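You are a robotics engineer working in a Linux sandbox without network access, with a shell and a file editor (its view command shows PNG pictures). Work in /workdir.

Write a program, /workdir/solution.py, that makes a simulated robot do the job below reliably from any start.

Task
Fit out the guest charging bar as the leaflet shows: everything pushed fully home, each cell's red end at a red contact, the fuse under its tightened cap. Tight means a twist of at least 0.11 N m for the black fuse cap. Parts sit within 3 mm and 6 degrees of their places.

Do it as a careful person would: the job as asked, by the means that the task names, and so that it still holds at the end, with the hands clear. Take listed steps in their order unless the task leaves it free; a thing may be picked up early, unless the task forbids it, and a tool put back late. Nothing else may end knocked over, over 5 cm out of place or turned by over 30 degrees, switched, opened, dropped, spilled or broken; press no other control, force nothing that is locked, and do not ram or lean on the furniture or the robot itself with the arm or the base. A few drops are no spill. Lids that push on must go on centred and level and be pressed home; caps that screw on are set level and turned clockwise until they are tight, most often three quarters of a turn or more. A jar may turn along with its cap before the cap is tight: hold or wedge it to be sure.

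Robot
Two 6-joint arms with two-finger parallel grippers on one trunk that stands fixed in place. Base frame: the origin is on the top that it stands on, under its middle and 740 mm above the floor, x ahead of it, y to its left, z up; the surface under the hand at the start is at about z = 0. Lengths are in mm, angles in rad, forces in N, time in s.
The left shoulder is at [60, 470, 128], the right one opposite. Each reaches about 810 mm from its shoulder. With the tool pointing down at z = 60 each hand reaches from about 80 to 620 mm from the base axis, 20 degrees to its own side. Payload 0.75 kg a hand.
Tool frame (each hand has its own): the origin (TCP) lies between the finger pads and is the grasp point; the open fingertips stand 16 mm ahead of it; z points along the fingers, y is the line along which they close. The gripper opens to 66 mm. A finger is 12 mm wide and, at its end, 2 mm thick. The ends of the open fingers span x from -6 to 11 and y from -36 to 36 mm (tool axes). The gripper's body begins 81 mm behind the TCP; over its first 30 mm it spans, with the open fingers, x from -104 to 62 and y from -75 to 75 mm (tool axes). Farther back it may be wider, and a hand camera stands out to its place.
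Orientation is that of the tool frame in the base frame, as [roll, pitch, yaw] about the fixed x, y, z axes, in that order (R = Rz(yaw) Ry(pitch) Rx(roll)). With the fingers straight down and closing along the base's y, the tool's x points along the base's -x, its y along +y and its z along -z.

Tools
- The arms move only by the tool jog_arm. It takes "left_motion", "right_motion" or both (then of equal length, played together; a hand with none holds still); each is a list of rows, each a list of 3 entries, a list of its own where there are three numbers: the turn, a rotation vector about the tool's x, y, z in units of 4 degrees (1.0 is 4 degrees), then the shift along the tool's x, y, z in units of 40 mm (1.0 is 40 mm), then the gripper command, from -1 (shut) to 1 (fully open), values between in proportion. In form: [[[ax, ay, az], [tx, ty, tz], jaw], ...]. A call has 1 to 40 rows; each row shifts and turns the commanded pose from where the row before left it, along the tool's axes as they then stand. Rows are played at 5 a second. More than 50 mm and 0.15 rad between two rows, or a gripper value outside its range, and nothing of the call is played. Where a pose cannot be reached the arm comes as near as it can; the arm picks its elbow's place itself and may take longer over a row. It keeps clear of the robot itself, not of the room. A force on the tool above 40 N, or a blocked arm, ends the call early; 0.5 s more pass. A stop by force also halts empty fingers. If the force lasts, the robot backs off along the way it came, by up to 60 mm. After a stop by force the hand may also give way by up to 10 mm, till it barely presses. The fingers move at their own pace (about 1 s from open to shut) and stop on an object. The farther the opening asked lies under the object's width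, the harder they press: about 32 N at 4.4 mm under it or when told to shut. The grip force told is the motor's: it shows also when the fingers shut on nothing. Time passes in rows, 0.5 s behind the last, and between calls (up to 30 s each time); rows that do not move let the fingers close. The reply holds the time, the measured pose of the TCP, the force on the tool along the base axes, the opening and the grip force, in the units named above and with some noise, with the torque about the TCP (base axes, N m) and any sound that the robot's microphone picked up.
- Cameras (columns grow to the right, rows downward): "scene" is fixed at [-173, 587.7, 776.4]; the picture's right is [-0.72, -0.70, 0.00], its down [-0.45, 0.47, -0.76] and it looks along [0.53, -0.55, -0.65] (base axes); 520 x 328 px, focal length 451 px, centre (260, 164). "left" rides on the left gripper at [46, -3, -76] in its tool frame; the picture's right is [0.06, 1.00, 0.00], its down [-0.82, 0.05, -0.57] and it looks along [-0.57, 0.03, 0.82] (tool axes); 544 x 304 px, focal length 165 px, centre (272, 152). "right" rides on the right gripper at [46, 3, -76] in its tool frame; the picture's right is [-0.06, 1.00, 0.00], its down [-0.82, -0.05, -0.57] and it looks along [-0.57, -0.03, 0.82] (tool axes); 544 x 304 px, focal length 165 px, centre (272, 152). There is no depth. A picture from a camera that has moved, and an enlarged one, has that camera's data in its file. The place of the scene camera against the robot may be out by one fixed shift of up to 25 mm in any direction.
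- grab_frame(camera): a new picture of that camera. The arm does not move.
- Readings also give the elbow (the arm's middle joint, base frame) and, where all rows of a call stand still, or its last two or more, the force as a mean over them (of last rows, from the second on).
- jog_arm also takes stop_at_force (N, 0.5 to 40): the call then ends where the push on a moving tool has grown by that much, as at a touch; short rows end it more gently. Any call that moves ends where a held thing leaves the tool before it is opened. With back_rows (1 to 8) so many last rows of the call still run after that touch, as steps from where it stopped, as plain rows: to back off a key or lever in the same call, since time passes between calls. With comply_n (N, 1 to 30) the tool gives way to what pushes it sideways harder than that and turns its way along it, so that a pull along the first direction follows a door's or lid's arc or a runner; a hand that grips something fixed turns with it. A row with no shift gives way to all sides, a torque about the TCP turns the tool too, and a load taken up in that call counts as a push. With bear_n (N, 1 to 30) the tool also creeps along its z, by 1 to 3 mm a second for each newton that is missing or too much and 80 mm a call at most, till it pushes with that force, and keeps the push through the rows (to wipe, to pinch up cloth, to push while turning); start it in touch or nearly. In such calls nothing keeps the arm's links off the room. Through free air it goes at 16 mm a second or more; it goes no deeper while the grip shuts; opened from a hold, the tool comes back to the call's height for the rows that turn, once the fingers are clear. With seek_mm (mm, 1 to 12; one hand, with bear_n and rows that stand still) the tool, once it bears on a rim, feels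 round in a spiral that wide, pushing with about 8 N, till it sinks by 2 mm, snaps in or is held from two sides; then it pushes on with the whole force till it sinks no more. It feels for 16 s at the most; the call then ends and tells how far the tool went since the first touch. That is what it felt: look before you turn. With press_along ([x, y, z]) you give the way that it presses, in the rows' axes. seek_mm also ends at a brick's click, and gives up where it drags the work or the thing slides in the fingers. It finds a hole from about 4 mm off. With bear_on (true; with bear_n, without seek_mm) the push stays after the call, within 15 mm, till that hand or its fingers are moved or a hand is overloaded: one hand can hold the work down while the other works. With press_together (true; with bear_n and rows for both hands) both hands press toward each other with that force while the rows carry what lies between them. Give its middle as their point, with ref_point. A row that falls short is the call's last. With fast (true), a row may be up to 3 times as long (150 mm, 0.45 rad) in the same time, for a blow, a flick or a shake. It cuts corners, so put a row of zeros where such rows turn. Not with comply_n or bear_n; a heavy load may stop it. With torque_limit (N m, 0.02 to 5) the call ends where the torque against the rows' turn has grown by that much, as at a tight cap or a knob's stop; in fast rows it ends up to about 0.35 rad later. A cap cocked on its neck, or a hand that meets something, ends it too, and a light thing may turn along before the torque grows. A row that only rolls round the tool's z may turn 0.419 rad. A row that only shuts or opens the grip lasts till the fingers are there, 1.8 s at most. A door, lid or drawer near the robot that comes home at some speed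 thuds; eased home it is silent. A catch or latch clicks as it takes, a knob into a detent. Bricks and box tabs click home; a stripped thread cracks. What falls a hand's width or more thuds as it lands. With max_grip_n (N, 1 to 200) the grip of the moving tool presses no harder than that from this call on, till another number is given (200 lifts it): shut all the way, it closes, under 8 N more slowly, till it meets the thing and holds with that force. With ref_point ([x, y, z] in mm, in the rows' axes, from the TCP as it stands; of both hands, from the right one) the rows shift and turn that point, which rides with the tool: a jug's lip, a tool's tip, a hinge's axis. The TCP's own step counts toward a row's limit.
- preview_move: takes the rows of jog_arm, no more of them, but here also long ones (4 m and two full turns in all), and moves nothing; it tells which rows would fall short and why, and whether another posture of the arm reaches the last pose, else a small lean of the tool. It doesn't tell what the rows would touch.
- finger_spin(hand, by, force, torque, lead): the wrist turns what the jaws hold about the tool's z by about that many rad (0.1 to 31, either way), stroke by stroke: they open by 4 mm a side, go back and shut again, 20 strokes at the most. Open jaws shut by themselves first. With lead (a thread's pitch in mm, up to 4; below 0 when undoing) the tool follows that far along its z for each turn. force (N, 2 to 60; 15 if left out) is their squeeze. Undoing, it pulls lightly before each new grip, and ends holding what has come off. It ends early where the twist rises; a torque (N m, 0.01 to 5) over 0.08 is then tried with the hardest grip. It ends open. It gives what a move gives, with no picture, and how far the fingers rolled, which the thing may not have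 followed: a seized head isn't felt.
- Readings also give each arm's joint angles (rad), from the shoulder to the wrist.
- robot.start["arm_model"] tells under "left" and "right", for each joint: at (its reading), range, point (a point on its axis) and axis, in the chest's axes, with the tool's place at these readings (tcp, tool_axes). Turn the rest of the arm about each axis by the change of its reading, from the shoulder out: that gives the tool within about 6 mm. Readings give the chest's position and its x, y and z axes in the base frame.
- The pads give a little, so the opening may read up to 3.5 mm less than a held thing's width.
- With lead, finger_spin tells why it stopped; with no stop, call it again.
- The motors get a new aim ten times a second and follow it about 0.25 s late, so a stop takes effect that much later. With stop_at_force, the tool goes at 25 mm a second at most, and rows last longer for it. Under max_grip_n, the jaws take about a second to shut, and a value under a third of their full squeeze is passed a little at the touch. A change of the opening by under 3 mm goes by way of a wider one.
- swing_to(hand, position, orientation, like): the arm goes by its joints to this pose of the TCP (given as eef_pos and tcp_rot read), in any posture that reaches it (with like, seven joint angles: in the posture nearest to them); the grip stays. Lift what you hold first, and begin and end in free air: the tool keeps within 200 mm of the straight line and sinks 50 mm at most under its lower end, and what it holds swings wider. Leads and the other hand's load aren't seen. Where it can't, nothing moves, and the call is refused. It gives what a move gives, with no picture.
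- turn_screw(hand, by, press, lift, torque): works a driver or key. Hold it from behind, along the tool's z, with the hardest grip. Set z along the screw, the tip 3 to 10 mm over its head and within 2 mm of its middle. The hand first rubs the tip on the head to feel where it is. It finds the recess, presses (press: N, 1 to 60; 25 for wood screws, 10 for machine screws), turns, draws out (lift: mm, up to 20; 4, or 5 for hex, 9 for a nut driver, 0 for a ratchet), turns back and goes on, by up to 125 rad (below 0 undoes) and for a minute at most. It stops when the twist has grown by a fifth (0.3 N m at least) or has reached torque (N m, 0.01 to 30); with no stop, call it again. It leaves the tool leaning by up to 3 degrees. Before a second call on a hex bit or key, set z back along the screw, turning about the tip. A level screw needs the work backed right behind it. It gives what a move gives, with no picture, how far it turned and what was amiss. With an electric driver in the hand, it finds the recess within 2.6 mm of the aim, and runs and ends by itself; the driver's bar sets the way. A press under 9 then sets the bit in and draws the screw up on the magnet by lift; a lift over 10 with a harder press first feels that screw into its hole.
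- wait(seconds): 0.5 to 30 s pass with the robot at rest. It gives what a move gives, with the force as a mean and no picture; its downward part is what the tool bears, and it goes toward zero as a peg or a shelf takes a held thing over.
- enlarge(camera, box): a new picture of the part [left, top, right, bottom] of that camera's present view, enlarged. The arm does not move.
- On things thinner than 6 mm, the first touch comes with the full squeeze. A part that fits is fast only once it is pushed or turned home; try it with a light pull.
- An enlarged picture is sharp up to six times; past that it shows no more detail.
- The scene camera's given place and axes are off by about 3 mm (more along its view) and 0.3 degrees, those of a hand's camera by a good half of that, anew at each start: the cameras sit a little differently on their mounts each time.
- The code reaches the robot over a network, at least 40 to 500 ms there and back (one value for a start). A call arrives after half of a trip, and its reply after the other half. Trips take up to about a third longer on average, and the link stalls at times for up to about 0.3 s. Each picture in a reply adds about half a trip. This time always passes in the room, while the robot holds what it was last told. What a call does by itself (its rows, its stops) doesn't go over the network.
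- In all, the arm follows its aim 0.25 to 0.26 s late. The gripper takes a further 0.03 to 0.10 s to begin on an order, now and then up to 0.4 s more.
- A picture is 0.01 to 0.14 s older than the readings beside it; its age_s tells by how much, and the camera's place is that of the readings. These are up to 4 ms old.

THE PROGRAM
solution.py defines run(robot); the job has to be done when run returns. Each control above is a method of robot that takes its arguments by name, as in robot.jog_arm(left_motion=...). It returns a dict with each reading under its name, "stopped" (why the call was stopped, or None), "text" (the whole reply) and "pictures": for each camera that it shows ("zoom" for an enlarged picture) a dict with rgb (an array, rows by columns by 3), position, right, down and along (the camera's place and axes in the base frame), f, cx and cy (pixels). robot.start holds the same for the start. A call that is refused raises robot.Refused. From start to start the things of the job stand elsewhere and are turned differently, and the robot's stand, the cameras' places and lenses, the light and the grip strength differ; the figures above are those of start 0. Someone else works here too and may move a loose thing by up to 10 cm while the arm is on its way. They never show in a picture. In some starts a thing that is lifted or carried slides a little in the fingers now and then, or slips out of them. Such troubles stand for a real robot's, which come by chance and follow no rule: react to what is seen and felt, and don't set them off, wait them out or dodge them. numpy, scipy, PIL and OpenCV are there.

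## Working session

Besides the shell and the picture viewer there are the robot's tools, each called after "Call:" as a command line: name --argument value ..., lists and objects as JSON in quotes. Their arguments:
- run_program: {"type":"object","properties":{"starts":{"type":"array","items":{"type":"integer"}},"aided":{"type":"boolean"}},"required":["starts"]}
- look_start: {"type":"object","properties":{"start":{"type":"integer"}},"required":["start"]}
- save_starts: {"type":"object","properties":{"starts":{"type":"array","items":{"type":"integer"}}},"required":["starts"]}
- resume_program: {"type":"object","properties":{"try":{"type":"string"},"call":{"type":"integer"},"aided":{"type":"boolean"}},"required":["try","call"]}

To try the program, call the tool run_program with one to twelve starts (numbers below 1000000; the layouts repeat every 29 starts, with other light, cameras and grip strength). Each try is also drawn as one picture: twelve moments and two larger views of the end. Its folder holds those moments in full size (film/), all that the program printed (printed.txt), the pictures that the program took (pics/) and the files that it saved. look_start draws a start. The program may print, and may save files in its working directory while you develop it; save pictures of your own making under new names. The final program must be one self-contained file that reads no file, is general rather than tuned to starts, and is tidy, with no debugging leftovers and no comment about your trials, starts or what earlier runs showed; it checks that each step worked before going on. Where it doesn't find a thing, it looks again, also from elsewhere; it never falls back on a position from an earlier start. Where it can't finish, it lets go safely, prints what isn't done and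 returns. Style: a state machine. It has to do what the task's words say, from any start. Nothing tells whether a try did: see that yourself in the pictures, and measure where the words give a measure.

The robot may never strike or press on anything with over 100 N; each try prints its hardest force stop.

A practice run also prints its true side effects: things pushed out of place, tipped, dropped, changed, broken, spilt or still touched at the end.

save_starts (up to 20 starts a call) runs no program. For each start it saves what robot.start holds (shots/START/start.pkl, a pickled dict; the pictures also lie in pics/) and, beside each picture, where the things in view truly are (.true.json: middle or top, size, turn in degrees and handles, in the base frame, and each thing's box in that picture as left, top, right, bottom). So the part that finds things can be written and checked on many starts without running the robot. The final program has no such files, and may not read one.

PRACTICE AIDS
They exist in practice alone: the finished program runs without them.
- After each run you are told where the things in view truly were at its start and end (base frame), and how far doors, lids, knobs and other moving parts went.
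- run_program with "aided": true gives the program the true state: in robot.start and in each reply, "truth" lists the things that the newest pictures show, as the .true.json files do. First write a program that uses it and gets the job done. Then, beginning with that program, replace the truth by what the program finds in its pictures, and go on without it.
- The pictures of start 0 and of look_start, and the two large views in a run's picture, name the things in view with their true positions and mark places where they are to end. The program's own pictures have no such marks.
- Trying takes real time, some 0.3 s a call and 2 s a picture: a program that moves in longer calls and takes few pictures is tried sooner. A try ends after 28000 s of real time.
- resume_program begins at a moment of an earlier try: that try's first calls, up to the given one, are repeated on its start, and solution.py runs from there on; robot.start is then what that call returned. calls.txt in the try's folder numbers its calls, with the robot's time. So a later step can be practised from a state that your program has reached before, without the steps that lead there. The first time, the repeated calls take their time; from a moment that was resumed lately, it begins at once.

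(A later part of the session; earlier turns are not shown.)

```bash
cd /workdir/dev; cat src/60_scene.py src/65_find.py
```

```text
# ---------------------------------------------------------------- the parts and their grips

PAD_X = 2.75
AROUND = range(0, 180, 15)


@dataclass
class Grip:
    """The tool's pose in a part's frame, the width between the fingers, and how little it is liked.

    Only a grip across the part's z can seat it."""
    tool: np.ndarray
    width: float
    cost: float

    @property
    def across(self):
        return abs(self.tool[2, 1]) < 0.5

    @property
    def tilt(self):
        """The fingers' angle to the part's z; positive with the camera on the side of the pins."""
        return np.arctan2(-self.tool[2, 0], -self.tool[2, 2])


def grips_across(bearings, width, height, beyond=6.0, cost=0.0, tilts=range(-130, 131, 10), pad=PAD_X):
    """Grips that close on a point of the part's z axis, with the fingertips reaching somewhat beyond it."""
    grips = []
    for bearing, side, tilt in itertools.product(bearings, (1, -1), tilts):
        closing = turn(EZ * bearing * DEG) @ EX * side
        axes = axes_from(turn(-closing * tilt * DEG) @ -EZ, closing)
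        grips.append(Grip(pose(height * EZ, axes) @ pose((-pad, 0, beyond - 16)), width, cost))
    return grips


def grips_lengthwise(shape, beyond):
    """Grips from end to end, to get a part out of a narrow place."""
    return [Grip(pose(shape.centre, axes_from(way, side * EZ)) @ pose((-PAD_X, 0, beyond - 16)), shape.high[2] - shape.low[2], 1.0)
            for way in circle(1, 0, count=36) for side in (1, -1)]


@dataclass(eq=False)
class Part:
    """A part, its seat on its host or on the bar, and what is known of it so far."""
    name: str
    shape: Shape
    folds: int                  # how often it looks alike in a turn about its z; 0 is always
    patch: tuple                # the colour and size by which it is spotted
    grips: list
    rests: list                 # the ways up, in its own axes, in which it can be set on the table
    seat: np.ndarray
    entry: float                # its height over the seat where the two first meet
    play: float                 # how far aside it may be there and still go in
    host: "Part" = None
    fitting: str = "plug"
    best_tilt: float = 0.0      # the grip's tilt that shows the camera best how it meets its seat
    frame: np.ndarray = None
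    seated: bool = False
    setbacks: int = 0
    failures: list = field(default_factory=list)    # poses of the tool at which a grip did not serve
    ruled_out: list = field(default_factory=list)   # places where a close look did not show it

    def __post_init__(self):
        self.grips = [grip for grip in self.grips
                      if self.shape.distance(apply(grip.tool, both_fingers(INNER_FACE, grip.width))).min() > 0]

    def templates(self):
        return Templates(self.shape, self.folds)

    @property
    def middle(self):
        return apply(self.frame, self.shape.centre)

    def nearest_alike(self, frame, other):
        """Of the poses that look like the first, the one nearest to the other."""
        between = frame[:3, :3].T @ other[:3, :3]
        angle = np.arctan2(between[1, 0] - between[0, 1], between[0, 0] + between[1, 1])
        return frame @ spin(round(angle * self.folds / (2 * np.pi)) * 2 * np.pi / self.folds if self.folds else angle)

    def turned(self, frame, axes):
        """The pose turned about the middle of the part's body, along its own axes."""
        body = self.shape.solids[0].points.mean(0) if self.folds else self.shape.centre
        return frame @ pose(body, axes) @ pose(-body)

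    def squared(self, frame):
        """The nearest pose that stands or lies flat."""
        upward = frame[2, :3]
        sides = np.eye(3) if self.folds else np.array([EZ, unit(upward * (1, 1, 0))])
        side = sides[np.argmax(np.abs(sides @ upward))]
        return self.turned(frame, turn_between(side * np.sign(side @ upward), upward))

    def mistakable(self, frame):
        """Poses that have nearly the same outline."""
        quarters = [EX * 2] + ([EZ, 2 * EZ, EX, -EX, EY, -EY] if self.folds else [])
        return [self.turned(frame, turn(quarter * np.pi / 2)) for quarter in quarters]


def leaflet_parts():
    """The parts in the order of the leaflet."""
    def socket(number):
        return pose((0, (3 - number) * PITCH, PLATE_TOP)) @ spin(90 * DEG)

    def box_grips(length, width, heights, beyond=6.0):
        return [grip for k, height in enumerate(heights) for bearing, size, cost in ((0, length, 0), (90, width, 0.2))
                for grip in grips_across([bearing], size, height, beyond, cost + 0.2 * k)]

    fuse_grips = grips_across(AROUND, 6.3, 27, 3.5, tilts=range(-40, 41, 10)) \
        + grips_across(AROUND, 6.3, 23, -1.8, 1.0, (-50, 50)) + grips_across(AROUND, 6.3, 16, 2.3, 1.0, (-90, 90))
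    fuse = Part("fuse", fuse_shape(), 0, ("white", 9), fuse_grips, [EX], pose((0, HOLDER_Y, 29)), 18, 0.8, fitting="drop")
    cap_grips = grips_across(AROUND, 24, 16, tilts=[0], pad=0) \
        + grips_across(AROUND, 24, 13, 4, 0.5, (-135, -90, -45, -30, -15, 15, 30, 45, 90, 135))
    cap = Part("fuse cap", cap_shape(), 0, ("black", 24), cap_grips, [EZ, EX], pose((0, HOLDER_Y, 40)), 8, 0.8, fitting="screw")
    blank = Part("green blanking plug", blank_shape(), 2, ("green", 30),
                 grips_across([90], 5, 12) + grips_across([0], 26, 12, cost=0.3), [EZ], socket(5), 19, 1.5)
    silver = Part("silver battery charger", cell_charger_shape(), 1, ("red", 9), grips_across([90], 50, 13), [EZ], socket(4), 19, 1.5)
    cell_grips = grips_across(AROUND, 14.4, 0, 4, tilts=(-120, -105, -90, -75, -60, 60, 75, 90, 105, 120)) \
        + [grip for along in (-16, -7, 7, 16) for grip in grips_across(AROUND, 14.4, along, 4, 0.5, (-90, 90))] \
        + grips_lengthwise(cell_shape(), 3)
    cells = [Part("purple cell", cell_shape(), 0, ("purple", 20), cell_grips, [EX], pose((0, y, 33.2), ALONG_X), 11.6, 1.1, silver, "cell")
             for y in (-12.5, 12.5)]
    red = Part("red travel adaptor", adaptor_shape(), 2, ("red", 36), box_grips(38, 36, (15, 20)), [EX, EY, EZ], socket(3), 19, 1.5)
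    black, white = (Part(colour + " USB charger", usb_charger_shape(colour), 2, (colour, 34), box_grips(38, 26, (22, 30)),
                         [EX, EY], socket(number), 19, 1.5) for colour, number in (("black", 2), ("white", 1)))
    blue = Part("blue flat-pin charger", flat_pin_shape(), 2, ("blue", 28), box_grips(28, 28, (16, 22)), [EX, EY],
                pose(28 * EZ), 16, 1.0, red, best_tilt=20 * DEG)
    fan = Part("teal mini fan", fan_shape(), 2, ("teal", 28),
               grips_across([90], 12, 16) + grips_across([0], 20, 11, 3) + grips_across([0], 42, 49, 3, 1.5), [EY],
               pose(40 * EZ), 9, 0.6, black, best_tilt=35 * DEG)
    light = Part("yellow night light", night_light_shape(), 2, ("yellow", 26),
                 box_grips(20, 12, (10,), 3) + grips_across(range(0, 180, 30), 28, 35.5, 5, 0.8), [unit((0, 1, 0.26))],
                 pose(40 * EZ), 9, 0.6, white, best_tilt=35 * DEG)
    return [fuse, cap, blank, silver, *cells, red, black, white, blue, fan, light]


# ---------------------------------------------------------------- the room

def edge_points(corners, spacing):
    """Points along a closed polygon."""
    return np.vstack([np.linspace(a, b, int(norm(b - a) / spacing) + 2)[:-1] for a, b in zip(corners, np.roll(corners, -1, 0))])


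def finger_points():
    sections = [(16, -3, 8.5, 0, 2), (-38, -20, 20, 4.5, 19), (-55, -25, 31, 4.5, 23), (-81, -25, 25, 4.5, 23)]
    rings = []
    for z in (16, 12, 7, 1, -6, -14, -23, -33, -44, -55, -68):
        low, high, inner, outer = (np.interp(-z, [-s[0] for s in sections], [s[k] for s in sections]) for k in range(1, 5))
        rings.append(edge_points(rectangle(high - low, outer - inner, z, (low + high) / 2, (inner + outer) / 2), 8 - z / 8))
    return np.vstack(rings)


def body_points():
    half = [(62, 25), (32, 75), (-35, 75), (-104, 28)]
    outline = np.array([(x, y, 0.0) for x, y in half + [(x, -y) for x, y in half[::-1]]])
    rings = [edge_points(outline * size, 14) - 80 * EZ for size in (0.2, 0.4, 0.6, 0.8, 1)]
    rings += [edge_points(outline, 18) - z * EZ for z in (100, 125)]
    return np.vstack(rings + [circle(12, -72, 46, count=6), lathe([(55, -155), (45, -190), (40, -230)], count=10)])


FINGER_POINTS, BODY_POINTS = finger_points(), body_points()
FINGER_TIP = FINGER_POINTS[FINGER_POINTS[:, 2] > 10]
INNER_FACE = np.array([(x, 0.2 + 0.03 * back, 16 - back) for back in range(0, 55, 3)
                       for x in np.linspace(-3 - 0.33 * back, 8.5 + 0.23 * back, 7)])


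def both_fingers(points, opening):
    one = points + EY * opening / 2
    return np.vstack([one, one * (1, -1, 1)])


def clearance(points, things, enough=25.0):
    """The least distance of the points from the table and the things, up to enough."""
    least = min(points[:, 2].min(), enough)
    low, high = points.min(0), points.max(0)
    for shape, frame in things:
        middle = apply(frame, shape.centre)
        if norm(np.clip(middle, low, high) - middle) < shape.radius + least:
            local = (points - frame[:3, 3]) @ frame[:3, :3]
            near = np.maximum(shape.low - local, local - shape.high).max(1) < least
            if near.any():
                least = min(least, float(shape.distance(local[near]).min()))
    return least


class Scene:
    """Where everything is believed to be."""

    def __init__(self):
        self.bar = self.block = None
        self.leaflets, self.clutter = [], []
        self.parts = leaflet_parts()

    def things(self, *without):
        """All but some parts or shapes, as (shape, pose)."""
        fixed = [(BAR, self.bar), (BLOCK, self.block), (TRUNK, np.eye(4))] + [(LEAFLET, frame) for frame in self.leaflets]
        fixed += [(shape, np.eye(4)) for shape in self.clutter]
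        loose = [(part.shape, part.frame) for part in self.parts if part not in without]
        return [(shape, frame) for shape, frame in fixed + loose if frame is not None and shape not in without]

    def base_of(self, part):
        """What the part is seated on, as (shape, pose)."""
        return (BAR, self.bar) if part.host is None else (part.host.shape, part.host.frame)

    def seat_of(self, part):
        return self.base_of(part)[1] @ part.seat


# ---------------------------------------------------------------- finding things

def on_table(frame, shift, angle):
    """The prior of a thing that stands flat."""
    return frame, stiffness((shift, shift, 0.3), (0.001, 0.001, angle))


def find_block(views, scene):
    guesses = [scene.bar @ pose((x, y, 0)) for x in (148, 175) for y in range(-100, 101, 33)]
    fits = [fit_shape(views, BLOCK, guess, (22, 14, 8, 4, 2), on_table(guess, 50, 0.1), [(BAR, scene.bar)]) for guess in guesses]
    best = max(fits, key=lambda fit: fit.support)
    return best.frame if best.support > 0.4 else None


def find_leaflets(views, scene):
    """The leaflets that stand in a row behind the block."""
    guesses = [scene.bar @ pose((342, y, 0)) for y in range(-760, 761, 40)]
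    fits = [fit_shape(views, LEAFLET, guess, (24, 14, 8), on_table(guess, 30, 0.04)) for guess in guesses]
    fits = [fit_shape(views, LEAFLET, fit.frame, (4, 2), on_table(fit.frame, 30, 0.04)) for fit in fits if fit.support > 0.3]
    found = []
    for fit in sorted(fits, key=lambda fit: (0.45 - fit.support) * fit.length):
        if fit.support > 0.45 and fit.length > 100 and all(norm(fit.frame[:3, 3] - other[:3, 3]) > 420 for other in found):
            found.append(fit.frame)
    return found


def find_clutter(views, scene):
    """Large coloured things that belong to other jobs, each as a low prism."""
    clutter = []
    for view in views:
        image = view.image(1)
        coloured = (image.min(-1) < 0.62 * image.max(-1)) & (image.max(-1) > 0.3)
        strange = np.uint8(coloured & (cv2.dilate(view.mask(scene.things(TRUNK)), np.ones((13, 13))) == 0))
        strange = cv2.morphologyEx(strange, cv2.MORPH_OPEN, np.ones((5, 5)))
        for contour in cv2.findContours(strange, cv2.RETR_EXTERNAL, cv2.CHAIN_APPROX_SIMPLE)[0]:
            outline = np.float32(view.on_level(cv2.convexHull(contour)[:, 0], 14)[:, :2])
            if cv2.contourArea(outline) > 4500:
                corners = cv2.approxPolyDP(outline, 3, True)[:, 0]
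                clutter.append(Shape([Solid(np.array([(x, y, z) for x, y in corners for z in (0, 34)], float))]))
    return clutter


def standing_out(view, colour, scene, without):
    """How much each pixel that no known thing explains has this colour."""
    image = view.image()
    known = [(shape, view.camera @ frame) for shape, frame in view.covers] + scene.things(BLOCK, TRUNK, LEAFLET, BAR, without)
    free = cv2.dilate(view.mask(known), np.ones((5, 5))) == 0
    bar, block, leaflets = (view.mask([thing for thing in scene.things() if thing[0] is kind]) for kind in (BAR, BLOCK, LEAFLET))
    like = likeness(colour, image) * free
    if colour == "black":
        return like * ramp(image.max(-1), 0.5, 0.15) * np.where(bar, 0.6, 1)
    if colour != "white":
        return like * np.where(leaflets, 0.6, 1)
    free &= cv2.dilate(bar | leaflets, np.ones((5, 5))) == 0
    table = np.float32(free & (block == 0) & (like > 0.5))
    usual = cv2.blur(image[..., 2] * table, (91, 91)) / (cv2.blur(table, (91, 91)) + 1e-3)
    brighter = image[..., 2] / (usual + 1e-3)
    return like * free * np.where(cv2.erode(block, np.ones((5, 5))), ramp(image[..., 2], 0.3, 0.6), ramp(brighter, 1.05, 1.25))


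def blobs(image, size):
    """The round bright patches of about this size in pixels, as (strength, pixel)."""
    smooth = cv2.GaussianBlur(np.float32(image), (0, 0), 0.38 * size) * (0.38 * size) ** 2 / 2
    xx, xy, yy = (cv2.Sobel(smooth, -1, order, 2 - order) for order in (2, 1, 0))
    heat = -(xx + yy) / 2 - np.hypot((xx - yy) / 2, xy)
    peaks = (heat == cv2.dilate(heat, np.ones((2 * int(size / 2) + 5,) * 2, np.uint8))) & (heat > 0.06)
    return [(heat[row, column], (column, row)) for row, column in np.argwhere(peaks)]


def seeds_of(part, views, scene):
    """Places, with the view that shows them, that have a patch like the part's; the likeliest first."""
    colour, size = part.patch
    seeds = []
    for view in views:
        for strength, pixel in blobs(standing_out(view, colour, scene, part), size * view.f / (view.camera[2, 3] - 28)):
            place = view.on_level(pixel, 28)
            if norm((place[0] - 60, abs(place[1]) - 470)) > 130 and all(norm(place - other) > 20 for other in part.ruled_out):
                whole = view.shows(place + circle(part.shape.radius, 0, count=12)).mean()
                seeds.append((strength * (0.3 + 0.7 * whole), view, place))
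    return [seed[1:] for seed in sorted(seeds, key=lambda seed: -seed[0])]


def colour_share(part, frame, view, others):
    """How much of what a view shows of the part's coloured solids has their colours."""
    eye, likes = apply(inv(frame), view.camera[:3, 3]), []
    for k, solid in enumerate(part.shape.solids):
        if solid.colour != "any":
            low, high = solid.points.min(0), solid.points.max(0)
            points = (low + high) / 2 + 0.42 * (high - low) * sphere_points(int(norm(high - low) ** 2 / 60))
            points = apply(frame, points[~part.shape.hides(eye, points, np.full(len(points), k))])
            pixels = view.project(points[view.shows(points, others)])[0]
            if len(pixels):
                likes += list(likeness(solid.colour, view.sample(pixels[None]))[0])
    return np.mean(likes) if likes else 1.0


def judged(part, fit, views, scene):
    """The fit, believed the less the more its colours are wrong, or it is upended, sunk in something or floating."""
    points = apply(fit.frame, part.shape.points)
    colour = np.mean([colour_share(part, fit.frame, view, scene.things(part, TRUNK)) for view in views])
    inside = clearance(apply(fit.frame, [part.shape.centre]), scene.things(part, BLOCK, BAR, part.host))
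    fit.belief = ramp(colour, 0.1, 0.55) * (1 - 0.35 * ramp(lean_of(fit.frame), 105 * DEG, 140 * DEG)) * ramp(inside, -6, 0) \
        * ramp(points[:, 2].min(), -14, -3) * ramp(clearance(points, scene.things(part)), 20, 4)
    return fit


def fit_part(part, views, guesses, scene, spread):
    """The part's best pose near any of the guesses, in the sharpest views that show it."""
    others = scene.things(part, TRUNK)
    middle = apply(guesses[0], part.shape.centre)
    around = apply(guesses[0], part.shape.solids[0].points)
    shown = [view.shows(around, others).mean() for view in views]
    views = [view for view, share in zip(views, shown) if share > max(0.6 * max(shown), 0.2)]
    views = sorted(views, key=lambda view: view.f / norm(view.camera[:3, 3] - middle))[-3:]
    if not views:
        return Fit(guesses[0])

    def best_of(starts, reach, lean, fits=()):
        fits = [*fits, *(judged(part, fit_shape(views, part.shape, start, narrowing(reach, views, start),
                                                (start, stiffness(20, (lean, lean, 0.5))), others, 1.0), views, scene)
                         for start in starts)]
        return max(fits, key=lambda fit: fit.evidence)

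    best = best_of(guesses, spread, 0.5)
    best = best_of([part.squared(guess) for guess in guesses], spread, 0.003, [best])
    best = best_of(part.mistakable(best.frame), 6, 0.3, [best])
    better = judged(part, best_fit(views, part.shape, [best.frame], 6, None, others, 1.0), views, scene)
    best = max(best, better, key=lambda fit: fit.evidence)
    square = best_of([part.squared(best.frame)], 6, 0.002)
    return square if square.evidence > 0.9 * best.evidence else best


def search_near(part, view, place, radius, views, scene):
    """The part's best pose in any attitude about a place."""
    others = scene.things(part, TRUNK, BLOCK, BAR, LEAFLET)
    fits = [fit_shape([view], part.shape, guess, narrowing(5, [view], guess), (guess, stiffness(12, 1.0)), others)
            for guess in part.templates.search(view, place, radius, 10, lambda attitudes: attitudes[:, 2, 2] > -0.6)]
    fits = sorted(fits, key=lambda fit: -fit.evidence * colour_share(part, fit.frame, view, others))[:4]
    if fits[0].support < 0.3:
        return Fit(fits[0].frame)
    return fit_part(part, views, [fit.frame for fit in fits], scene, 7)


def see_base(part, view, guess, frame, scene, spread):
    """The pose in a view of what the part goes into, with the part at this pose before it."""
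    shape, known = scene.base_of(part)
    others = scene.things(part, part.host, BAR, TRUNK) + [(part.shape, frame)]
    seat = apply(guess, part.seat[:3, 3])
    anchor = shifted(known, seat - apply(known, part.seat[:3, 3]))
    doubt = stiffness(0.6 * spread, (0.008, 0.008, 0.02 if part.host else 0.008), lever=seat - anchor[:3, 3])
    fit = best_fit([view], shape, [guess], spread, (anchor, doubt), others, tries=3 if spread > 3 else 0)
    D.log("  base", apply(fit.frame, part.seat[:3, 3]) - seat, "total", dg(gap(fit.frame @ part.seat, known @ part.seat)), fit.support, fit.length)  #D
    return fit.frame if fit.support > 0.25 else guess


def plainness(part):
    """Parts that are easily mistaken for others are looked for last."""
    colour, size = part.patch
    return colour in ("black", "white"), colour == "white", -size


def find_part(part, views, scene):
    """The part's best fit anywhere in the views."""
    best, tried = Fit(pose()), []
    if part.name == "fuse" and scene.block is not None:
        stored = scene.block @ FUSE_HOLE
        best = fit_shape(views, part.shape, stored, (3, 2, 1.5), on_table(stored, 2, 1), scene.things(part), 1.0)
        if best.support > 0.33:
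            return best
    for view, place in seeds_of(part, views, scene):
        if sum(norm(place - other) < 22 for other in tried) < (3 if norm(place - best.frame[:3, 3]) < 45 else 1):
            tried.append(place)
            fit = search_near(part, view, place, max(part.shape.radius - 0.6 * part.patch[1], 10), views, scene)
            best = max(best, fit, key=lambda fit: fit.evidence)
        if len(tried) == 12 or best.support * best.belief > 0.6 and len(tried) > 1:
            break
    return best
```

```bash
cd /workdir/dev; cat src/40_arm.py src/12_dev.py dv.py show.py; sed -n 1,200p src/25_things.py
```

```text
# ---------------------------------------------------------------- the arms
# Joint angles are waist, shoulder, elbow, forearm roll, wrist and hand roll, signed alike on both sides.

UPPER_ARM, FOREARM, HAND = np.array([59.55, 0, 300.0]), 300.0, 199.65
JOINT_AXES = (EZ, EY, EY, EZ, EY, EZ)
LINKS = (0 * EZ, 0 * EZ, UPPER_ARM, FOREARM * EZ, 0 * EZ, 0 * EZ)
LOWEST = np.array([-2.9, -1.6, 0.4, -2.9, 0.3, -2.9])
HIGHEST = np.array([2.9, 1.17, 2.75, 2.9, 2.12, 2.9])
FRICTION = np.array([0.14, 0.45, 0.33, 0.14, 0.18, 0.14]) * DEG
FRICTION_BY_REACH = np.array([0, 0.0011, 0, 0, 0, 0]) * DEG
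DROOP_BY_REACH = np.array([0, 0.0035, 0, 0, 0, 0]) * DEG
SPRINGS = np.array([43, 265, 227, 78, 37, 10.4]) * 1000
DOWN = np.diag([-1.0, 1.0, -1.0])
OPEN = 66.0


def joint_frames(shoulder, joints):
    frames = [pose(shoulder)]
    for angle, axis, link in zip(joints, JOINT_AXES, LINKS):
        frames.append(frames[-1] @ pose(link, turn(axis * angle)))
    return frames[1:]


def forward(shoulder, joints):
    return joint_frames(shoulder, joints)[-1] @ pose(HAND * EZ)


def jacobian(shoulder, joints):
    frames = joint_frames(shoulder, joints)
    axes = np.array([frame[:3, :3] @ axis for frame, axis in zip(frames, JOINT_AXES)])
    levers = apply(frames[-1], HAND * EZ) - np.array([frame[:3, 3] for frame in frames])
    return np.hstack([np.cross(axes, levers), axes]).T


def inverse(shoulder, tools):
    """The joint angles for one pose or many; out of reach the elbow is straight, which is past LOWEST."""
    wrist = tools[..., :3, 3] - HAND * tools[..., :3, 2] - shoulder
    upper, crank, span = norm(UPPER_ARM), np.arctan2(UPPER_ARM[0], UPPER_ARM[2]), norm(wrist)
    bend = np.arccos(np.clip((span ** 2 - upper ** 2 - FOREARM ** 2) / (2 * upper * FOREARM), -1, 1))
    waist = np.arctan2(wrist[..., 1], wrist[..., 0])
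    lean = np.arctan2(norm(wrist[..., :2]), wrist[..., 2]) - np.arctan2(FOREARM * np.sin(bend), upper + FOREARM * np.cos(bend))
    rest = Rotation.from_euler("ZY", np.stack([waist, lean + bend], -1)).inv().as_matrix() @ tools[..., :3, :3]
    return np.stack([waist, lean - crank, bend + crank, np.arctan2(rest[..., 1, 2], rest[..., 0, 2]),
                     np.arccos(np.clip(rest[..., 2, 2], -1, 1)), np.arctan2(rest[..., 2, 1], -rest[..., 2, 0])], -1)


def leeway(joints):
    """How far the joints stay from their limits; negative for a pose out of reach."""
    return np.minimum(joints - LOWEST, HIGHEST - joints).min(-1)


def camera_of(picture):
    return pose(picture["position"], axes_from(picture["along"], picture["down"]))


class Arm:
    """One arm. Poses are true poses of the tool, except those called read or commanded."""

    def __init__(self, robot, side):
        self.robot, self.side, self.sign = robot, side, 1 if side == "left" else -1
        start = self.reply = robot.start
        self.shoulder = np.add(start["chest position"], start["arm_model"][side]["point"][1])
        self.read = self.commanded = self.read_pose()
        self.lens = start["pictures"][side]
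        self.mount = self.told_mount = inv(self.read) @ camera_of(self.lens)
        self.offsets, self.stand, self.sag = np.zeros(6), np.zeros(3), np.zeros(6)
        self.white = np.array([215.0, 205.0, 180.0])
        self.jaw, self.heard = 1.0, ""

    def read_pose(self):
        turned = Rotation.from_euler("xyz", self.reply[self.side + "_tcp_rot"])
        return pose(self.reply[self.side + "_eef_pos"], turned.as_matrix())

    @property
    def joints(self):
        return inverse(self.shoulder, self.read)

    @property
    def tool(self):
        return self.tool_at(self.joints)

    @property
    def opening(self):
        return self.reply[self.side + "_gripper_width"]

    def tool_at(self, joints):
        return forward(self.shoulder + self.stand, joints + self.offsets)

    def joints_for(self, tools):
        return inverse(self.shoulder + self.stand, tools) - self.offsets

    def call(self, control, **arguments):
        self.reply = getattr(self.robot, control)(**arguments)
        self.read = self.read_pose()
        self.heard += str(self.reply.get("heard") or "")
        return self.reply

    def forget_command(self):
        self.commanded, self.sag = self.read, np.zeros(6)

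    def play(self, commands, **options):
        """Command these poses in turn. Returns why the robot stopped early, if it did."""
        rows = []
        for command in commands:
            start, whole = self.commanded, gap(command, self.commanded)
            count = int(max(norm(whole[:3]) / 48, norm(whole[3:]) / 0.145)) + 1
            for k in range(count):
                step = inv(self.commanded) @ nudged(start, whole * (k + 1) / count)
                rows.append([(rotvec_of(step) / (4 * DEG)).round(5).tolist(), (step[:3, 3] / 40).round(5).tolist(), self.jaw])
                self.commanded = self.commanded @ step
            self.commanded = command
        for first in range(0, len(rows), 40):
            stopped = self.call("jog_arm", **{self.side + "_motion": rows[first:first + 40]}, **options)["stopped"]
            if stopped:
                self.forget_command()
                return stopped
        return None

    def swing(self, route, pace=36.0):
        """Go through these joint angles in free air."""
        joints, commands = inverse(self.shoulder, self.commanded), []
        for goal in np.array(route) + self.sag:
            trial = [forward(self.shoulder, q) for q in np.linspace(joints, goal, 9)]
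            steps = np.array([gap(b, a) for a, b in zip(trial, trial[1:])])
            count = int(8 * max(norm(steps[:, :3]).max() / pace, norm(steps[:, 3:]).max() / 0.135)) + 1
            commands += [forward(self.shoulder, q) for q in np.linspace(joints, goal, count + 1)[1:]]
            joints = goal
        stopped = self.play(commands + commands[-1:])
        if np.abs(self.joints - joints).max() > 3.5 * DEG:
            self.forget_command()
        return stopped

    def glide(self, goal, pace=8.0, push=None, rest=1, **options):
        """Go straight to a pose, each joint's command leading by what its friction takes up.

        A push (force, point) is built up on the way by bending the joints' springs."""
        start, whole = self.tool, gap(goal, self.tool)
        count = int(max(norm(whole[:3]), 300 * norm(whole[3:])) / pace) + 2
        shares = np.sin(np.linspace(0, np.pi / 2, count + 1))
        path = self.joints_for(np.array([nudged(start, whole * share) for share in shares]))
        reach = norm(goal[:2, 3] - self.shoulder[:2])
        ways = np.clip(np.diff(path, axis=0) / np.diff(shares)[:, None] / (0.05 * DEG), -1, 1)
        commands = path[1:] + self.sag - DROOP_BY_REACH * (reach - 290) + ways * (FRICTION + FRICTION_BY_REACH * reach)
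        if push is not None:
            force, point = push
            wrench = np.r_[force, np.cross(point - goal[:3, 3], force)]
            commands += shares[1:, None] * (wrench @ jacobian(self.shoulder, path[-1] + self.offsets)) / SPRINGS
        commands = [forward(self.shoulder, joints) for joints in commands]
        stopped = self.play(commands + commands[-1:] * rest, **options)
        if push is None and not stopped:
            gain = np.where(np.abs(path[-1] - path[0]) > 0.6 * DEG, 0.8, 0.4)
            self.sag += np.clip(gain * (path[-1] - self.joints), -DEG, DEG)
        return stopped

    def miss(self, goal, point):
        """By how much a point that rides with the tool, given where it is at the goal, falls short of that."""
        return point - apply(self.tool @ inv(goal), point)

    def settle(self, goal, point, tolerance, tries=4):
        """Glide to a pose till a point that rides with the tool is there within the tolerance, sideways."""
        for _ in range(tries):
            if self.glide(goal):
                return False
            if norm(self.miss(goal, point) * (1, 1, 0.4)) < tolerance:
                return True
        return False

    def roll(self, angle, **options):
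        """Turn the hand about its own axis."""
        count = int(abs(angle) / 0.14) + 1
        return self.play([self.commanded @ spin(angle * k / count) for k in [*range(1, count + 1), count]], **options)

    @property
    def twist(self):
        """The torque against the hand's clockwise roll, in N m."""
        return -float(self.read[:3, 2] @ self.reply[self.side + "_ft_torque"])

    def set_jaw(self, opening, **options):
        self.jaw = float(np.clip(2 * opening / OPEN - 1, -1, 1))
        return self.play([self.commanded] * 2, **options)

    def view_from(self, tool, opening=None, picture=None):
        covers = fingers(inv(self.mount), self.opening if opening is None else opening)
        return View(picture or self.lens, tool @ self.mount, self.white, covers)

    def photograph(self, points):
        """An enlarged picture that takes in these points, as far as the camera sees them."""
        whole = self.view_from(self.tool)
        pixels = np.clip(whole.project(points)[0], 0, whole.size)
        half = whole.size / 2 * np.clip((np.ptp(pixels, axis=0) / whole.size).max(), 1 / 6, 1)
        middle = np.clip((pixels.min(0) + pixels.max(0)) / 2, half, whole.size - half)
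        frame = np.rint(np.r_[middle - half, middle + half]).astype(int).tolist()
        reply = self.robot.enlarge(camera=self.side, box=frame)
        picture = reply["pictures"]["zoom"]
        picture["n"] = D.n  #D
        self.read = camera_of(picture) @ inv(self.told_mount)
        self.heard += str(reply.get("heard") or "")
        return self.view_from(self.tool, picture=picture)

import pickle, time
np.set_printoptions(precision=2, suppress=True, linewidth=250)
def ps(T): return None if T is None else np.r_[T[:3, 3], Rotation.from_matrix(T[:3, :3]).as_euler('xyz') / DEG].round(1)
def dg(g): return np.r_[g[:3], g[3:] / DEG].round(1)
class Dev:
    n = 0; clock = 0; f = None; job = None
    def begin(s, robot):
        s.r = robot; s.start = robot.start; s.Refused = robot.Refused; s.f = open('log.txt', 'w'); s.p = open('rec.pkl', 'wb')
        s.old = None
        if robot.start['clock'] > 1:
            import sys, glob; sys.path.insert(0, '/workdir/dev'); import rec
            d, n = open('/workdir/dev/resume.txt').read().split(); L = rec.load('/workdir/runs/' + d)
            s.start = L[0][2]; s.old = [x[2] for x in L if x[0] == 'put' and x[1] == int(n) and x[2][0] == 'state'][-1]; s.log('resumed', d, s.old[1:3])
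        pickle.dump(('start', {}, s.start), s.p)
        return s
    def resume(s, J, state):
        if s.old is None: return state
        restore(J, s.old[3]); J.part = J.scene.parts[s.old[2]]; J.part.setbacks = 0; J.surveys = 1
        for a in J.rig.arms: a.reply = s.r.start; a.read = a.read_pose()
        return State.CHOOSE
    def log(s, *a):
        if s.f: print(f'[{s.n} {s.clock:.0f}s]', *(f'{x:.2f}' if isinstance(x, (float, np.floating)) else ' '.join(str(x).split()) for x in a), file=s.f, flush=True)
    def put(s, *a):
        if s.f: pickle.dump(('put', s.n, a), s.p); s.p.flush()
    def world(s):
        sc = s.job.scene
        return dict(bar=sc.bar, block=sc.block, leaflets=sc.leaflets, clutter=[c.points for c in sc.clutter],
                    parts=[(p.frame, p.seated, p.setbacks, p.failures, p.ruled_out) for p in sc.parts],
                    arms=[{k: getattr(a, k) for k in ('offsets', 'stand', 'mount', 'told_mount', 'white', 'sag', 'commanded', 'read', 'jaw')} for a in s.job.rig.arms])
    def state(s, state):
        p = s.job.part
        s.log('==', state.name, p and p.name, f'cpu {time.process_time():.0f}'); s.put('state', state.name, p and s.job.scene.parts.index(p), s.world())
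    def views(s, tag, views, *items):
        if s.f:
            ps_ = s.job.scene.parts
            s.put('views', tag, [(v.picture['n'], v.f, v.centre, v.camera, v.white, [c[1] for c in v.covers]) for v in views],
                  [(ps_.index(p) if isinstance(p, Part) else p, T) for p, T in items])
    def __getattr__(s, name):
        fn = getattr(s.r, name)
        def w(**k):
            r = fn(**k); s.n += 1; s.clock = r.get('clock', s.clock)
            if r.get('truth'): s.truth = r['truth']
            if r.get('heard'): s.log('HEARD', r['heard'])
            if r.get('stopped'): s.log('STOPPED', r['stopped'])
            pickle.dump((name, k, {a: b for a, b in r.items() if a != 'pictures'}), s.p); s.p.flush(); return r
        return w
D = Dev()


def restore(J, W):
    sc = J.scene; sc.bar, sc.block, sc.leaflets = W['bar'], W['block'], W['leaflets']; sc.clutter = [Shape([Solid(p)]) for p in W['clutter']]
    for p, w in zip(sc.parts, W['parts']): p.frame, p.seated, p.setbacks, p.failures, p.ruled_out = w
    for a, w in zip(J.rig.arms, W['arms']): a.__dict__.update(w)


import os; os.environ['OPENBLAS_NUM_THREADS']='1'
import sys,pickle,glob,time,json; sys.path.insert(0,'/workdir/dev')
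from sol import *
np.set_printoptions(precision=2,suppress=True,linewidth=200)
def cam_of(p): 
    R=np.array([p['right'],p['down'],p['along']]).T; u,_,vt=np.linalg.svd(R); return pose(p['position'],u@vt)
def tool_of(r,h): return pose(r[h+'_eef_pos'],Rotation.from_euler('xyz',r[h+'_tcp_rot']).as_matrix())
def draw(view,items,scale=1,gamma=0.7,text='',others=(),crop=None):
    im=(255*(view.rgb[...,::-1]/255.)**gamma).astype('uint8'); im=cv2.resize(im,None,fx=scale,fy=scale,interpolation=cv2.INTER_CUBIC)
    for shape,T in items:
        eye=apply(inv(T),view.camera[:3,3]); px=norm(np.clip(eye,shape.low,shape.high)-eye)/view.f
        P=apply(T,shape.outline(eye,max(px*4/scale,0.2)).points); P=P[view.shows(P,others)]
        for u in (view.project(P)[0]+0.5)*scale-0.5: cv2.circle(im,(int(round(u[0]*8)),int(round(u[1]*8))),5,(255,255,0) if shape.solids[0].colour not in('teal','blue','green') else (255,0,255),-1,cv2.LINE_AA,3)
    if crop is not None:
        c=(view.project(apply(items[0][1],items[0][0].centre))[0]*scale); im=cv2.getRectSubPix(im,(crop,crop),(float(int(c[0]))+.5,float(int(c[1]))+.5))
    cv2.putText(im,text,(3,14),0,0.45,(0,255,255),1,cv2.LINE_AA)
    return im
def sheet(ims,cols=3,out='/tmp/m.jpg'):
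    h=max(i.shape[0] for i in ims);w=max(i.shape[1] for i in ims); M=np.zeros((h*((len(ims)+cols-1)//cols),w*cols,3),'uint8')
    for k,i in enumerate(ims): M[k//cols*h:k//cols*h+i.shape[0],k%cols*w:k%cols*w+i.shape[1]]=i
    cv2.imwrite(out,M,[1,92])
def ps(T): return np.r_[T[:3,3],Rotation.from_matrix(T[:3,:3]).as_euler('xyz')/DEG]
def dg(g): return np.r_[g[:3],g[3:]/DEG]
def fit_dims(build,P,free,items,rounds=4,reach=0.8,sig=1.0):
    """items: list of [views, T, prior|None]; bundle-adjust the named dimensions."""
    from scipy.spatial import cKDTree
    P=dict(P)
    for it in range(rounds):
        S=build(**P); pieces=S.solids+S.marks
        dS=[]
        for k in free:
            S2=build(**{**P,k:P[k]+0.01}); dS.append([(b.points-a.points)/0.01 for a,b in zip(pieces,S2.solids+S2.marks)])
        n=len(free); H=np.eye(n)/sig**2; g=np.zeros(n); sup=[]
        for item in items:
            views,T,prior=item[:3]
            f=fit_shape(views,S,T,[reach*1.5,reach],prior); item[1]=T=f.frame; sup.append(f.support)
            A=np.zeros((6+n,6+n)); b=np.zeros(6+n); A[:6,:6]+=np.eye(6)*1e-3
            if prior is not None: A[:6,:6]+=prior[1]; b[:6]+=prior[1]@gap(prior[0],T)
            for v in views:
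                sc=Scan(v,S,T,reach)
                if sc.count<6: continue
                off,m=sc.match(np.zeros(sc.count),sc.reach*0.6); J=np.zeros((sc.count,n)); pull=sc.jacobian[:,:3]@T[:3,:3]
                for o in np.unique(sc.line.owners):
                    r=np.flatnonzero(sc.line.owners==o); V=pieces[o].points
                    d=V[None]-sc.line.points[r][:,None]; t=(d*sc.line.tangents[r][:,None]).sum(-1); e=norm(d-t[...,None]*sc.line.tangents[r][:,None])
                    i=np.argmin(e+1e3*(t>0),1); j=np.argmin(e+1e3*(t<=0),1); a=np.arange(len(r)); w=(-t[a,i]/(t[a,j]-t[a,i]+1e-9))[:,None]
                    for k in range(n): J[r,k]=((dS[k][o][i]*(1-w)+dS[k][o][j]*w)*pull[r]).sum(1)
                R=np.hstack([sc.jacobian,J]); w=m*np.maximum(sc.weights,0.5); A+=R.T@(R*w[:,None]); b+=R.T@(off*w)
            K=A[6:,:6]@np.linalg.inv(A[:6,:6]); H+=A[6:,6:]-K@A[:6,6:]; g+=b[6:]-K@b[:6]
        d=np.linalg.solve(H,g); sd=np.sqrt(np.diag(np.linalg.inv(H)))
        for k,x in zip(free,d): P[k]+=x
    print(' '.join(f'{k}={P[k]:.2f}({s:.2f})' for k,s in zip(free,sd)),'sup',np.array(sup) if len(sup)<16 else np.percentile(sup,[0,25,50,100]))
    return P
def views_of(d):
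    import rec
    out=[]
    for x in rec.load(d):
        if x[0]=='put' and x[2][0]=='view':
            _,tag,pic,cam,white,cov,tool,op,items=x[2]
            v=View(pic,cam,white,list(zip((FINGER,FINGER_MIRRORED),cov))); v.tag,v.n,v.tool,v.op,v.items=tag,x[1],tool,op,items; out.append(v)
    return out
def survey_of(s):
    d=sorted(glob.glob(f'/workdir/runs/*_start{s}/survey.pkl'))[-1]; D=pickle.load(open(d,'rb')); out=[]
    for tag,side,tool,pic,op in D['views']:
        _,_,mount,white=D['arms'][side]; v=View(pic,tool@mount,white,fingers(inv(mount),op)); v.tag=tag; v.side=side; out.append(v)
    return D,out
def truth_of(s):
    out={}
    for c in ('scene','left','right'):
        for t in json.load(open(f'/workdir/shots/{s%29}/pics/000_{c}.true.json'))['things']: out[(t['name'],round(t['centre'][0]/10))]=t
    return list(out.values())
TN={'fuse':'ceramic fuse','fuse cap':'black fuse cap'}
def rundir(s): return sorted(glob.glob(f'/workdir/runs/*_start{s}'))[-1] if '_' not in str(s) else '/workdir/runs/'+s
@functools.cache
def picfiles(s):
    import rec
    L=[x for x in rec.load(rundir(s)) if x[0]!='put']
    return dict(zip([k for k,x in enumerate(L) if x[0]=='enlarge'][::-1],sorted(glob.glob(rundir(s)+'/pics/*_zoom.png'),key=lambda f:-int(os.path.basename(f).split('_')[0]))))
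@functools.cache
def puts(s):
    import rec
    return [(x[1],)+x[2] for x in rec.load(rundir(s)) if x[0]=='put']
def mkviews(s,vs):
    out=[]
    for n,f,c,cam,white,cov in vs:
        rgb=cv2.imread(picfiles(s)[n])[...,::-1].copy()
        out.append(View(dict(rgb=rgb,f=f,cx=c[0]+.5,cy=c[1]+.5,n=n),cam,white,list(zip((FINGER,FINGER_MIRRORED),cov))))
    return out
class Fake: Refused=KeyError
def job_at(s,n):
    """the Job as it was at the last state change up to call n"""
    import rec
    L=rec.load(rundir(s)); r=Fake(); r.start=L[0][2]; J=Job(r)
    _,name,k,W=[x[2] for x in L if x[0]=='put' and x[2][0]=='state' and x[1]<=n][-1]
    restore(J,W); J.part=J.scene.parts[k]; return J
"""show.py start cols scale sel...   sel = call number | a-b | tag ; draws logged views with their fits"""
from dv import *
s=sys.argv[1]; cols=int(sys.argv[2]); scale=float(sys.argv[3]); P=Scene().parts; ims=[]
for sel in sys.argv[4:]:
    if sel.startswith('@'): s=sel[1:]; continue
    raw=sel.endswith('r') and sel[0].isdigit(); sel=sel[:-1] if raw else sel
    for x in puts(s):
        if x[1]!='views': continue
        n,_,tag,vs,items=x
        if (sel[0].isdigit() and int(sel.split('-')[0])<=n<=int(sel.split('-')[-1])) or sel==tag or sel==f'{tag}{items[0][0]}':
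            it=[(BAR if k=='bar' else P[k].shape,T) for k,T in items if T is not None]
            for v in mkviews(s,vs):
                ot=[(it[0][0],shifted(it[0][1],unit(it[0][1][:3,3]-v.camera[:3,3])*8))] if len(it)==2 else []
                ims.append(draw(v,[] if raw else it,scale,text=f'{s} {v.picture["n"]} {tag}',others=ot))
sheet(ims,cols); print(len(ims))

# ---------------------------------------------------------------- the things
# A part's frame has its origin where it is seated, z up and x along the line of its pins.

PLATE_TOP, PITCH, HOLDER_Y, HOLDER_TOP = 40.0, 88.0, -240.0, 47.2
BLOCK_TOP, FUSE_HOLE = 24.0, pose((0, -205, 4))
ALONG_X, ALONG_Y = turn(EY * 90 * DEG), turn(EX * 90 * DEG)

FINGER = Shape([
    Solid(np.vstack([rectangle(11.5, 2, 16, 2.75, 1), [[20, 4.5, -38], [20, 19, -38]], rectangle(45, 16.5, -55, -2.5, 14.75)])),
    Solid(np.array([[x, y, z] for y in (4.5, 23)
                    for x, z in ((19, -39), (27, -44), (31, -53), (24, -62), (24, -81), (-25, -81), (-25, -55))]))])
FINGER_MIRRORED = Shape([Solid(solid.points * (1, -1, 1)) for solid in FINGER.solids])


def fingers(tool, opening):
    """The two fingers as (shape, pose)."""
    return [(FINGER, tool @ pose(EY * opening / 2)), (FINGER_MIRRORED, tool @ pose(-EY * opening / 2))]


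def bar_shape():
    """The bar, from the table under its middle socket, with y away from the fuse holder."""
    sockets = PITCH * np.arange(-2, 3)
    solids = [Solid(box(83.6, (y - 41.65, y + 41.65), (PLATE_TOP - 3.6, PLATE_TOP), 1.8), "white", 1.0, LIGHT_INSIDE)
              for y in sockets]
    solids += [Solid(box(90, (-277, 222), (0, PLATE_TOP - 4)), weight=0),
               Solid(lathe([(7.3, PLATE_TOP - 4), (7.3, HOLDER_TOP - 0.1)], y=HOLDER_Y), weight=0),
               Solid(box(24, (-299, 244), (0, 7)), weight=0), Solid(box((45, 75), (-266, -246), (0, 22)), weight=0)]
    marks = [Mark(circle(24.66, PLATE_TOP, y=y, count=72), (EZ,), DARK_LINE, 1.5) for y in sockets]
    marks += [Mark(circle(2.65, PLATE_TOP, y=y + pin), (EZ,), DARK_INSIDE, 2.0) for y in sockets for pin in (-9.5, 9.5)]
    return Shape(solids, marks + [Mark(circle(7.55, HOLDER_TOP, y=HOLDER_Y), (EZ,), LIGHT_INSIDE, 2.0)])


def round_pins():
    return [Solid(lathe([(2, 0), (2, -17), (1.4, -18.5), (0.3, -19)], x=x, count=12), weight=0.5) for x in (-9.5, 9.5)]


def usb_plug():
    return [Solid(box(12, 4.5, (-9, 0)))]


def usb_charger_shape(colour):
    port = Mark(rectangle(14.1, 6.4, 40), (EZ,), LIGHT_LINE, 2.0) if colour == "black" \
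        else Mark(rectangle(13.3, 5.7, 40), (EZ,), DARK_INSIDE, 2.0)
    return Shape([Solid(box(38, 26, (0, 40), 4), colour)] + round_pins(), [port])


def adaptor_shape():
    slots = [Mark(rectangle(3.4, 8.5, 28, x=x), (EZ,), LIGHT_LINE, 1.5) for x in (-6.35, 6.35)]
    return Shape([Solid(box(38, 36, (0, 28), 4), "red")] + round_pins(), slots)


def flat_pin_shape():
    pins = [Solid(box((x - 0.75, x + 0.75), 6.3, (-16, 0)), weight=0.5) for x in (-6.35, 6.35)]
    return Shape([Solid(box(28, 28, (0, 30), 4), "blue")] + pins, [Mark(rectangle(12.2, 5, 30), (EZ,), DARK_INSIDE, 2.0)])


def blank_shape():
    return Shape([Solid(lathe([(18, 0), (18, 2.5)]), "green"), Solid(box(26, 5, (0.5, 19), 2), "green")] + round_pins(),
                 [rim(18, 2.5, weight=0.4)])


def cell_charger_shape():
    solids = [Solid(box(62, 50, (0, 24), 3.2), "grey")] + round_pins()
    for y in (-12.5, 12.5):
        solids += [Solid(box((26.3, 29.1), (y - 6, y + 6), (24, 37.6)), "red", 1.5),
                   Solid(box((-29.1, -26.3), (y - 6, y + 6), (24, 37.6)), weight=0.5)]
        for xs in ((14.3, 20.2), (-20.2, -14.3)):
            solids += [Solid(box(xs, (y + near, y + far), (24, top)), "black", 0.7, DARK_INSIDE)
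                       for near, far, top in ((7.65, 10.1, 33), (-10.1, -7.65, 33), (-10.1, 10.1, 26))]
    return Shape(solids)


def night_light_shape():
    bulb = lathe([(7, 20), (12.6, 27.6), (14, 36), (9.8, 45.7), (3.9, 49.6), (0.2, 50)])
    return Shape([Solid(bulb, "yellow"), Solid(box(20, 12, (0, 20), 2), "white")] + usb_plug())


def fan_shape():
    marks = [rim(21, 6 * side, side, 0.5, ALONG_Y) for side in (-1, 1)]
    marks += [Mark(circle(18.8, 6 * side) @ ALONG_Y.T, (ALONG_Y @ EZ * side,), STEP, 0.4) for side in (-1, 1)]
    for mark in marks:
        mark.points = mark.points + 49.2 * EZ
    head = lathe([(21, -6), (21, 6)]) @ ALONG_Y.T + 49.2 * EZ
    return Shape([Solid(head, "teal"), Solid(box(20, 12, (0, 29.7), 2), "teal")] + usb_plug(), marks)


def cell_shape():
    """A cell from its middle, with z toward the red end."""
    return Shape([Solid(lathe([(7, -24.9), (7.18, -24.7), (7.18, 14.2)]), "purple"),
                  Solid(lathe([(7.18, 14.2), (7.18, 23.85), (7, 24.05)]), "red"), Solid(lathe([(3.1, 24), (3.1, 25.25)]), weight=0)],
                 [Mark(circle(5.75, -25.25), (-EZ,), STEP, 1.5), Mark(circle(3.1, 25.25), (EZ,))])


def cap_shape():
    return Shape([Solid(lathe([(11.85, 0), (11.85, 22)]), "black"), Solid(lathe([(11.5, 22), (11, 26)]), "black")],
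                 [rim(11, 26, weight=0.3), Mark(circle(8, 0), (-EZ,), DARK_INSIDE)])


def fuse_shape():
    bands = [Mark(circle(3.15, z), (circle(1, 0),)) for z in (6.3, 25.7)]
    return Shape([Solid(lathe([(3.1, 0), (3.1, 32)]))], [rim(3.1, 32, weight=0.5), rim(3.1, 0, -1, 0.5)] + bands)


def leaflet_shape():
    face = np.array([(-97, 210, 1), (-97, -210, 1), (53, -210, 265), (53, 210, 265)], float)
    outward = unit(np.cross(face[1] - face[0], face[2] - face[1]))
    return Shape([Solid(np.vstack([face - 0.3 * outward, [(97, 210, 0), (97, -210, 0)]]), weight=0)],
                 [Mark(face, (outward,), LIGHT_INSIDE)])


def block_shape():
    """The block in which parts are kept, with the cradles for the cells."""
    cradles = [Solid(box((x + 7.65 * side, x + 10.4 * side), (y - 3, y + 3), (BLOCK_TOP, 35)), weight=0)
               for x, y, side in itertools.product((12, 50), (-162.3, -127.7), (-1, 1))]
    return Shape([Solid(box(136, 450, (3, BLOCK_TOP)), "wood"), Solid(box(136, 450, (0, 3)), weight=0)] + cradles)


BAR, BLOCK, LEAFLET = bar_shape(), block_shape(), leaflet_shape()
TRUNK = Shape([Solid(lathe([(50, 0), (50, 600)], count=8))])
```

```bash
cd /workdir; du -sh runs/020_*; df -h . | tail -1; free -m; head -c 9000 runs/020_start8/log.txt | tail -c 100; grep -n "SETBACK" runs/020_start8/log.txt | head; ls runs/020_start8 | head -20
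```

```text
16M	runs/020_start0
31M	runs/020_start1
31M	runs/020_start10
39M	runs/020_start12
39M	runs/020_start13
20M	runs/020_start2
33M	runs/020_start3
28M	runs/020_start4
36M	runs/020_start6
37M	runs/020_start7
1.1G	runs/020_start8
35M	runs/020_start9
/dev/vda        252G  3.8G   78G   5% /
               total        used        free      shared  buff/cache   available
Mem:            3984         328        3681          13         197        3656
Swap:              0           0           0
] == PLAN silver battery charger cpu 55
[173 341s] leg right w 50 tilt -0.00 tool [ 346.2 -135.5 47.303:[309 553s] SETBACK there is no clear way
1486:[2026 3072s] SETBACK there is no clear way
1563:[2130 3224s] SETBACK there is no clear way
10810:[15347 22740s] SETBACK there is no clear way
calls.txt
film
film.png
log.txt
pics
printed.txt
rec.pkl
solution.py
```

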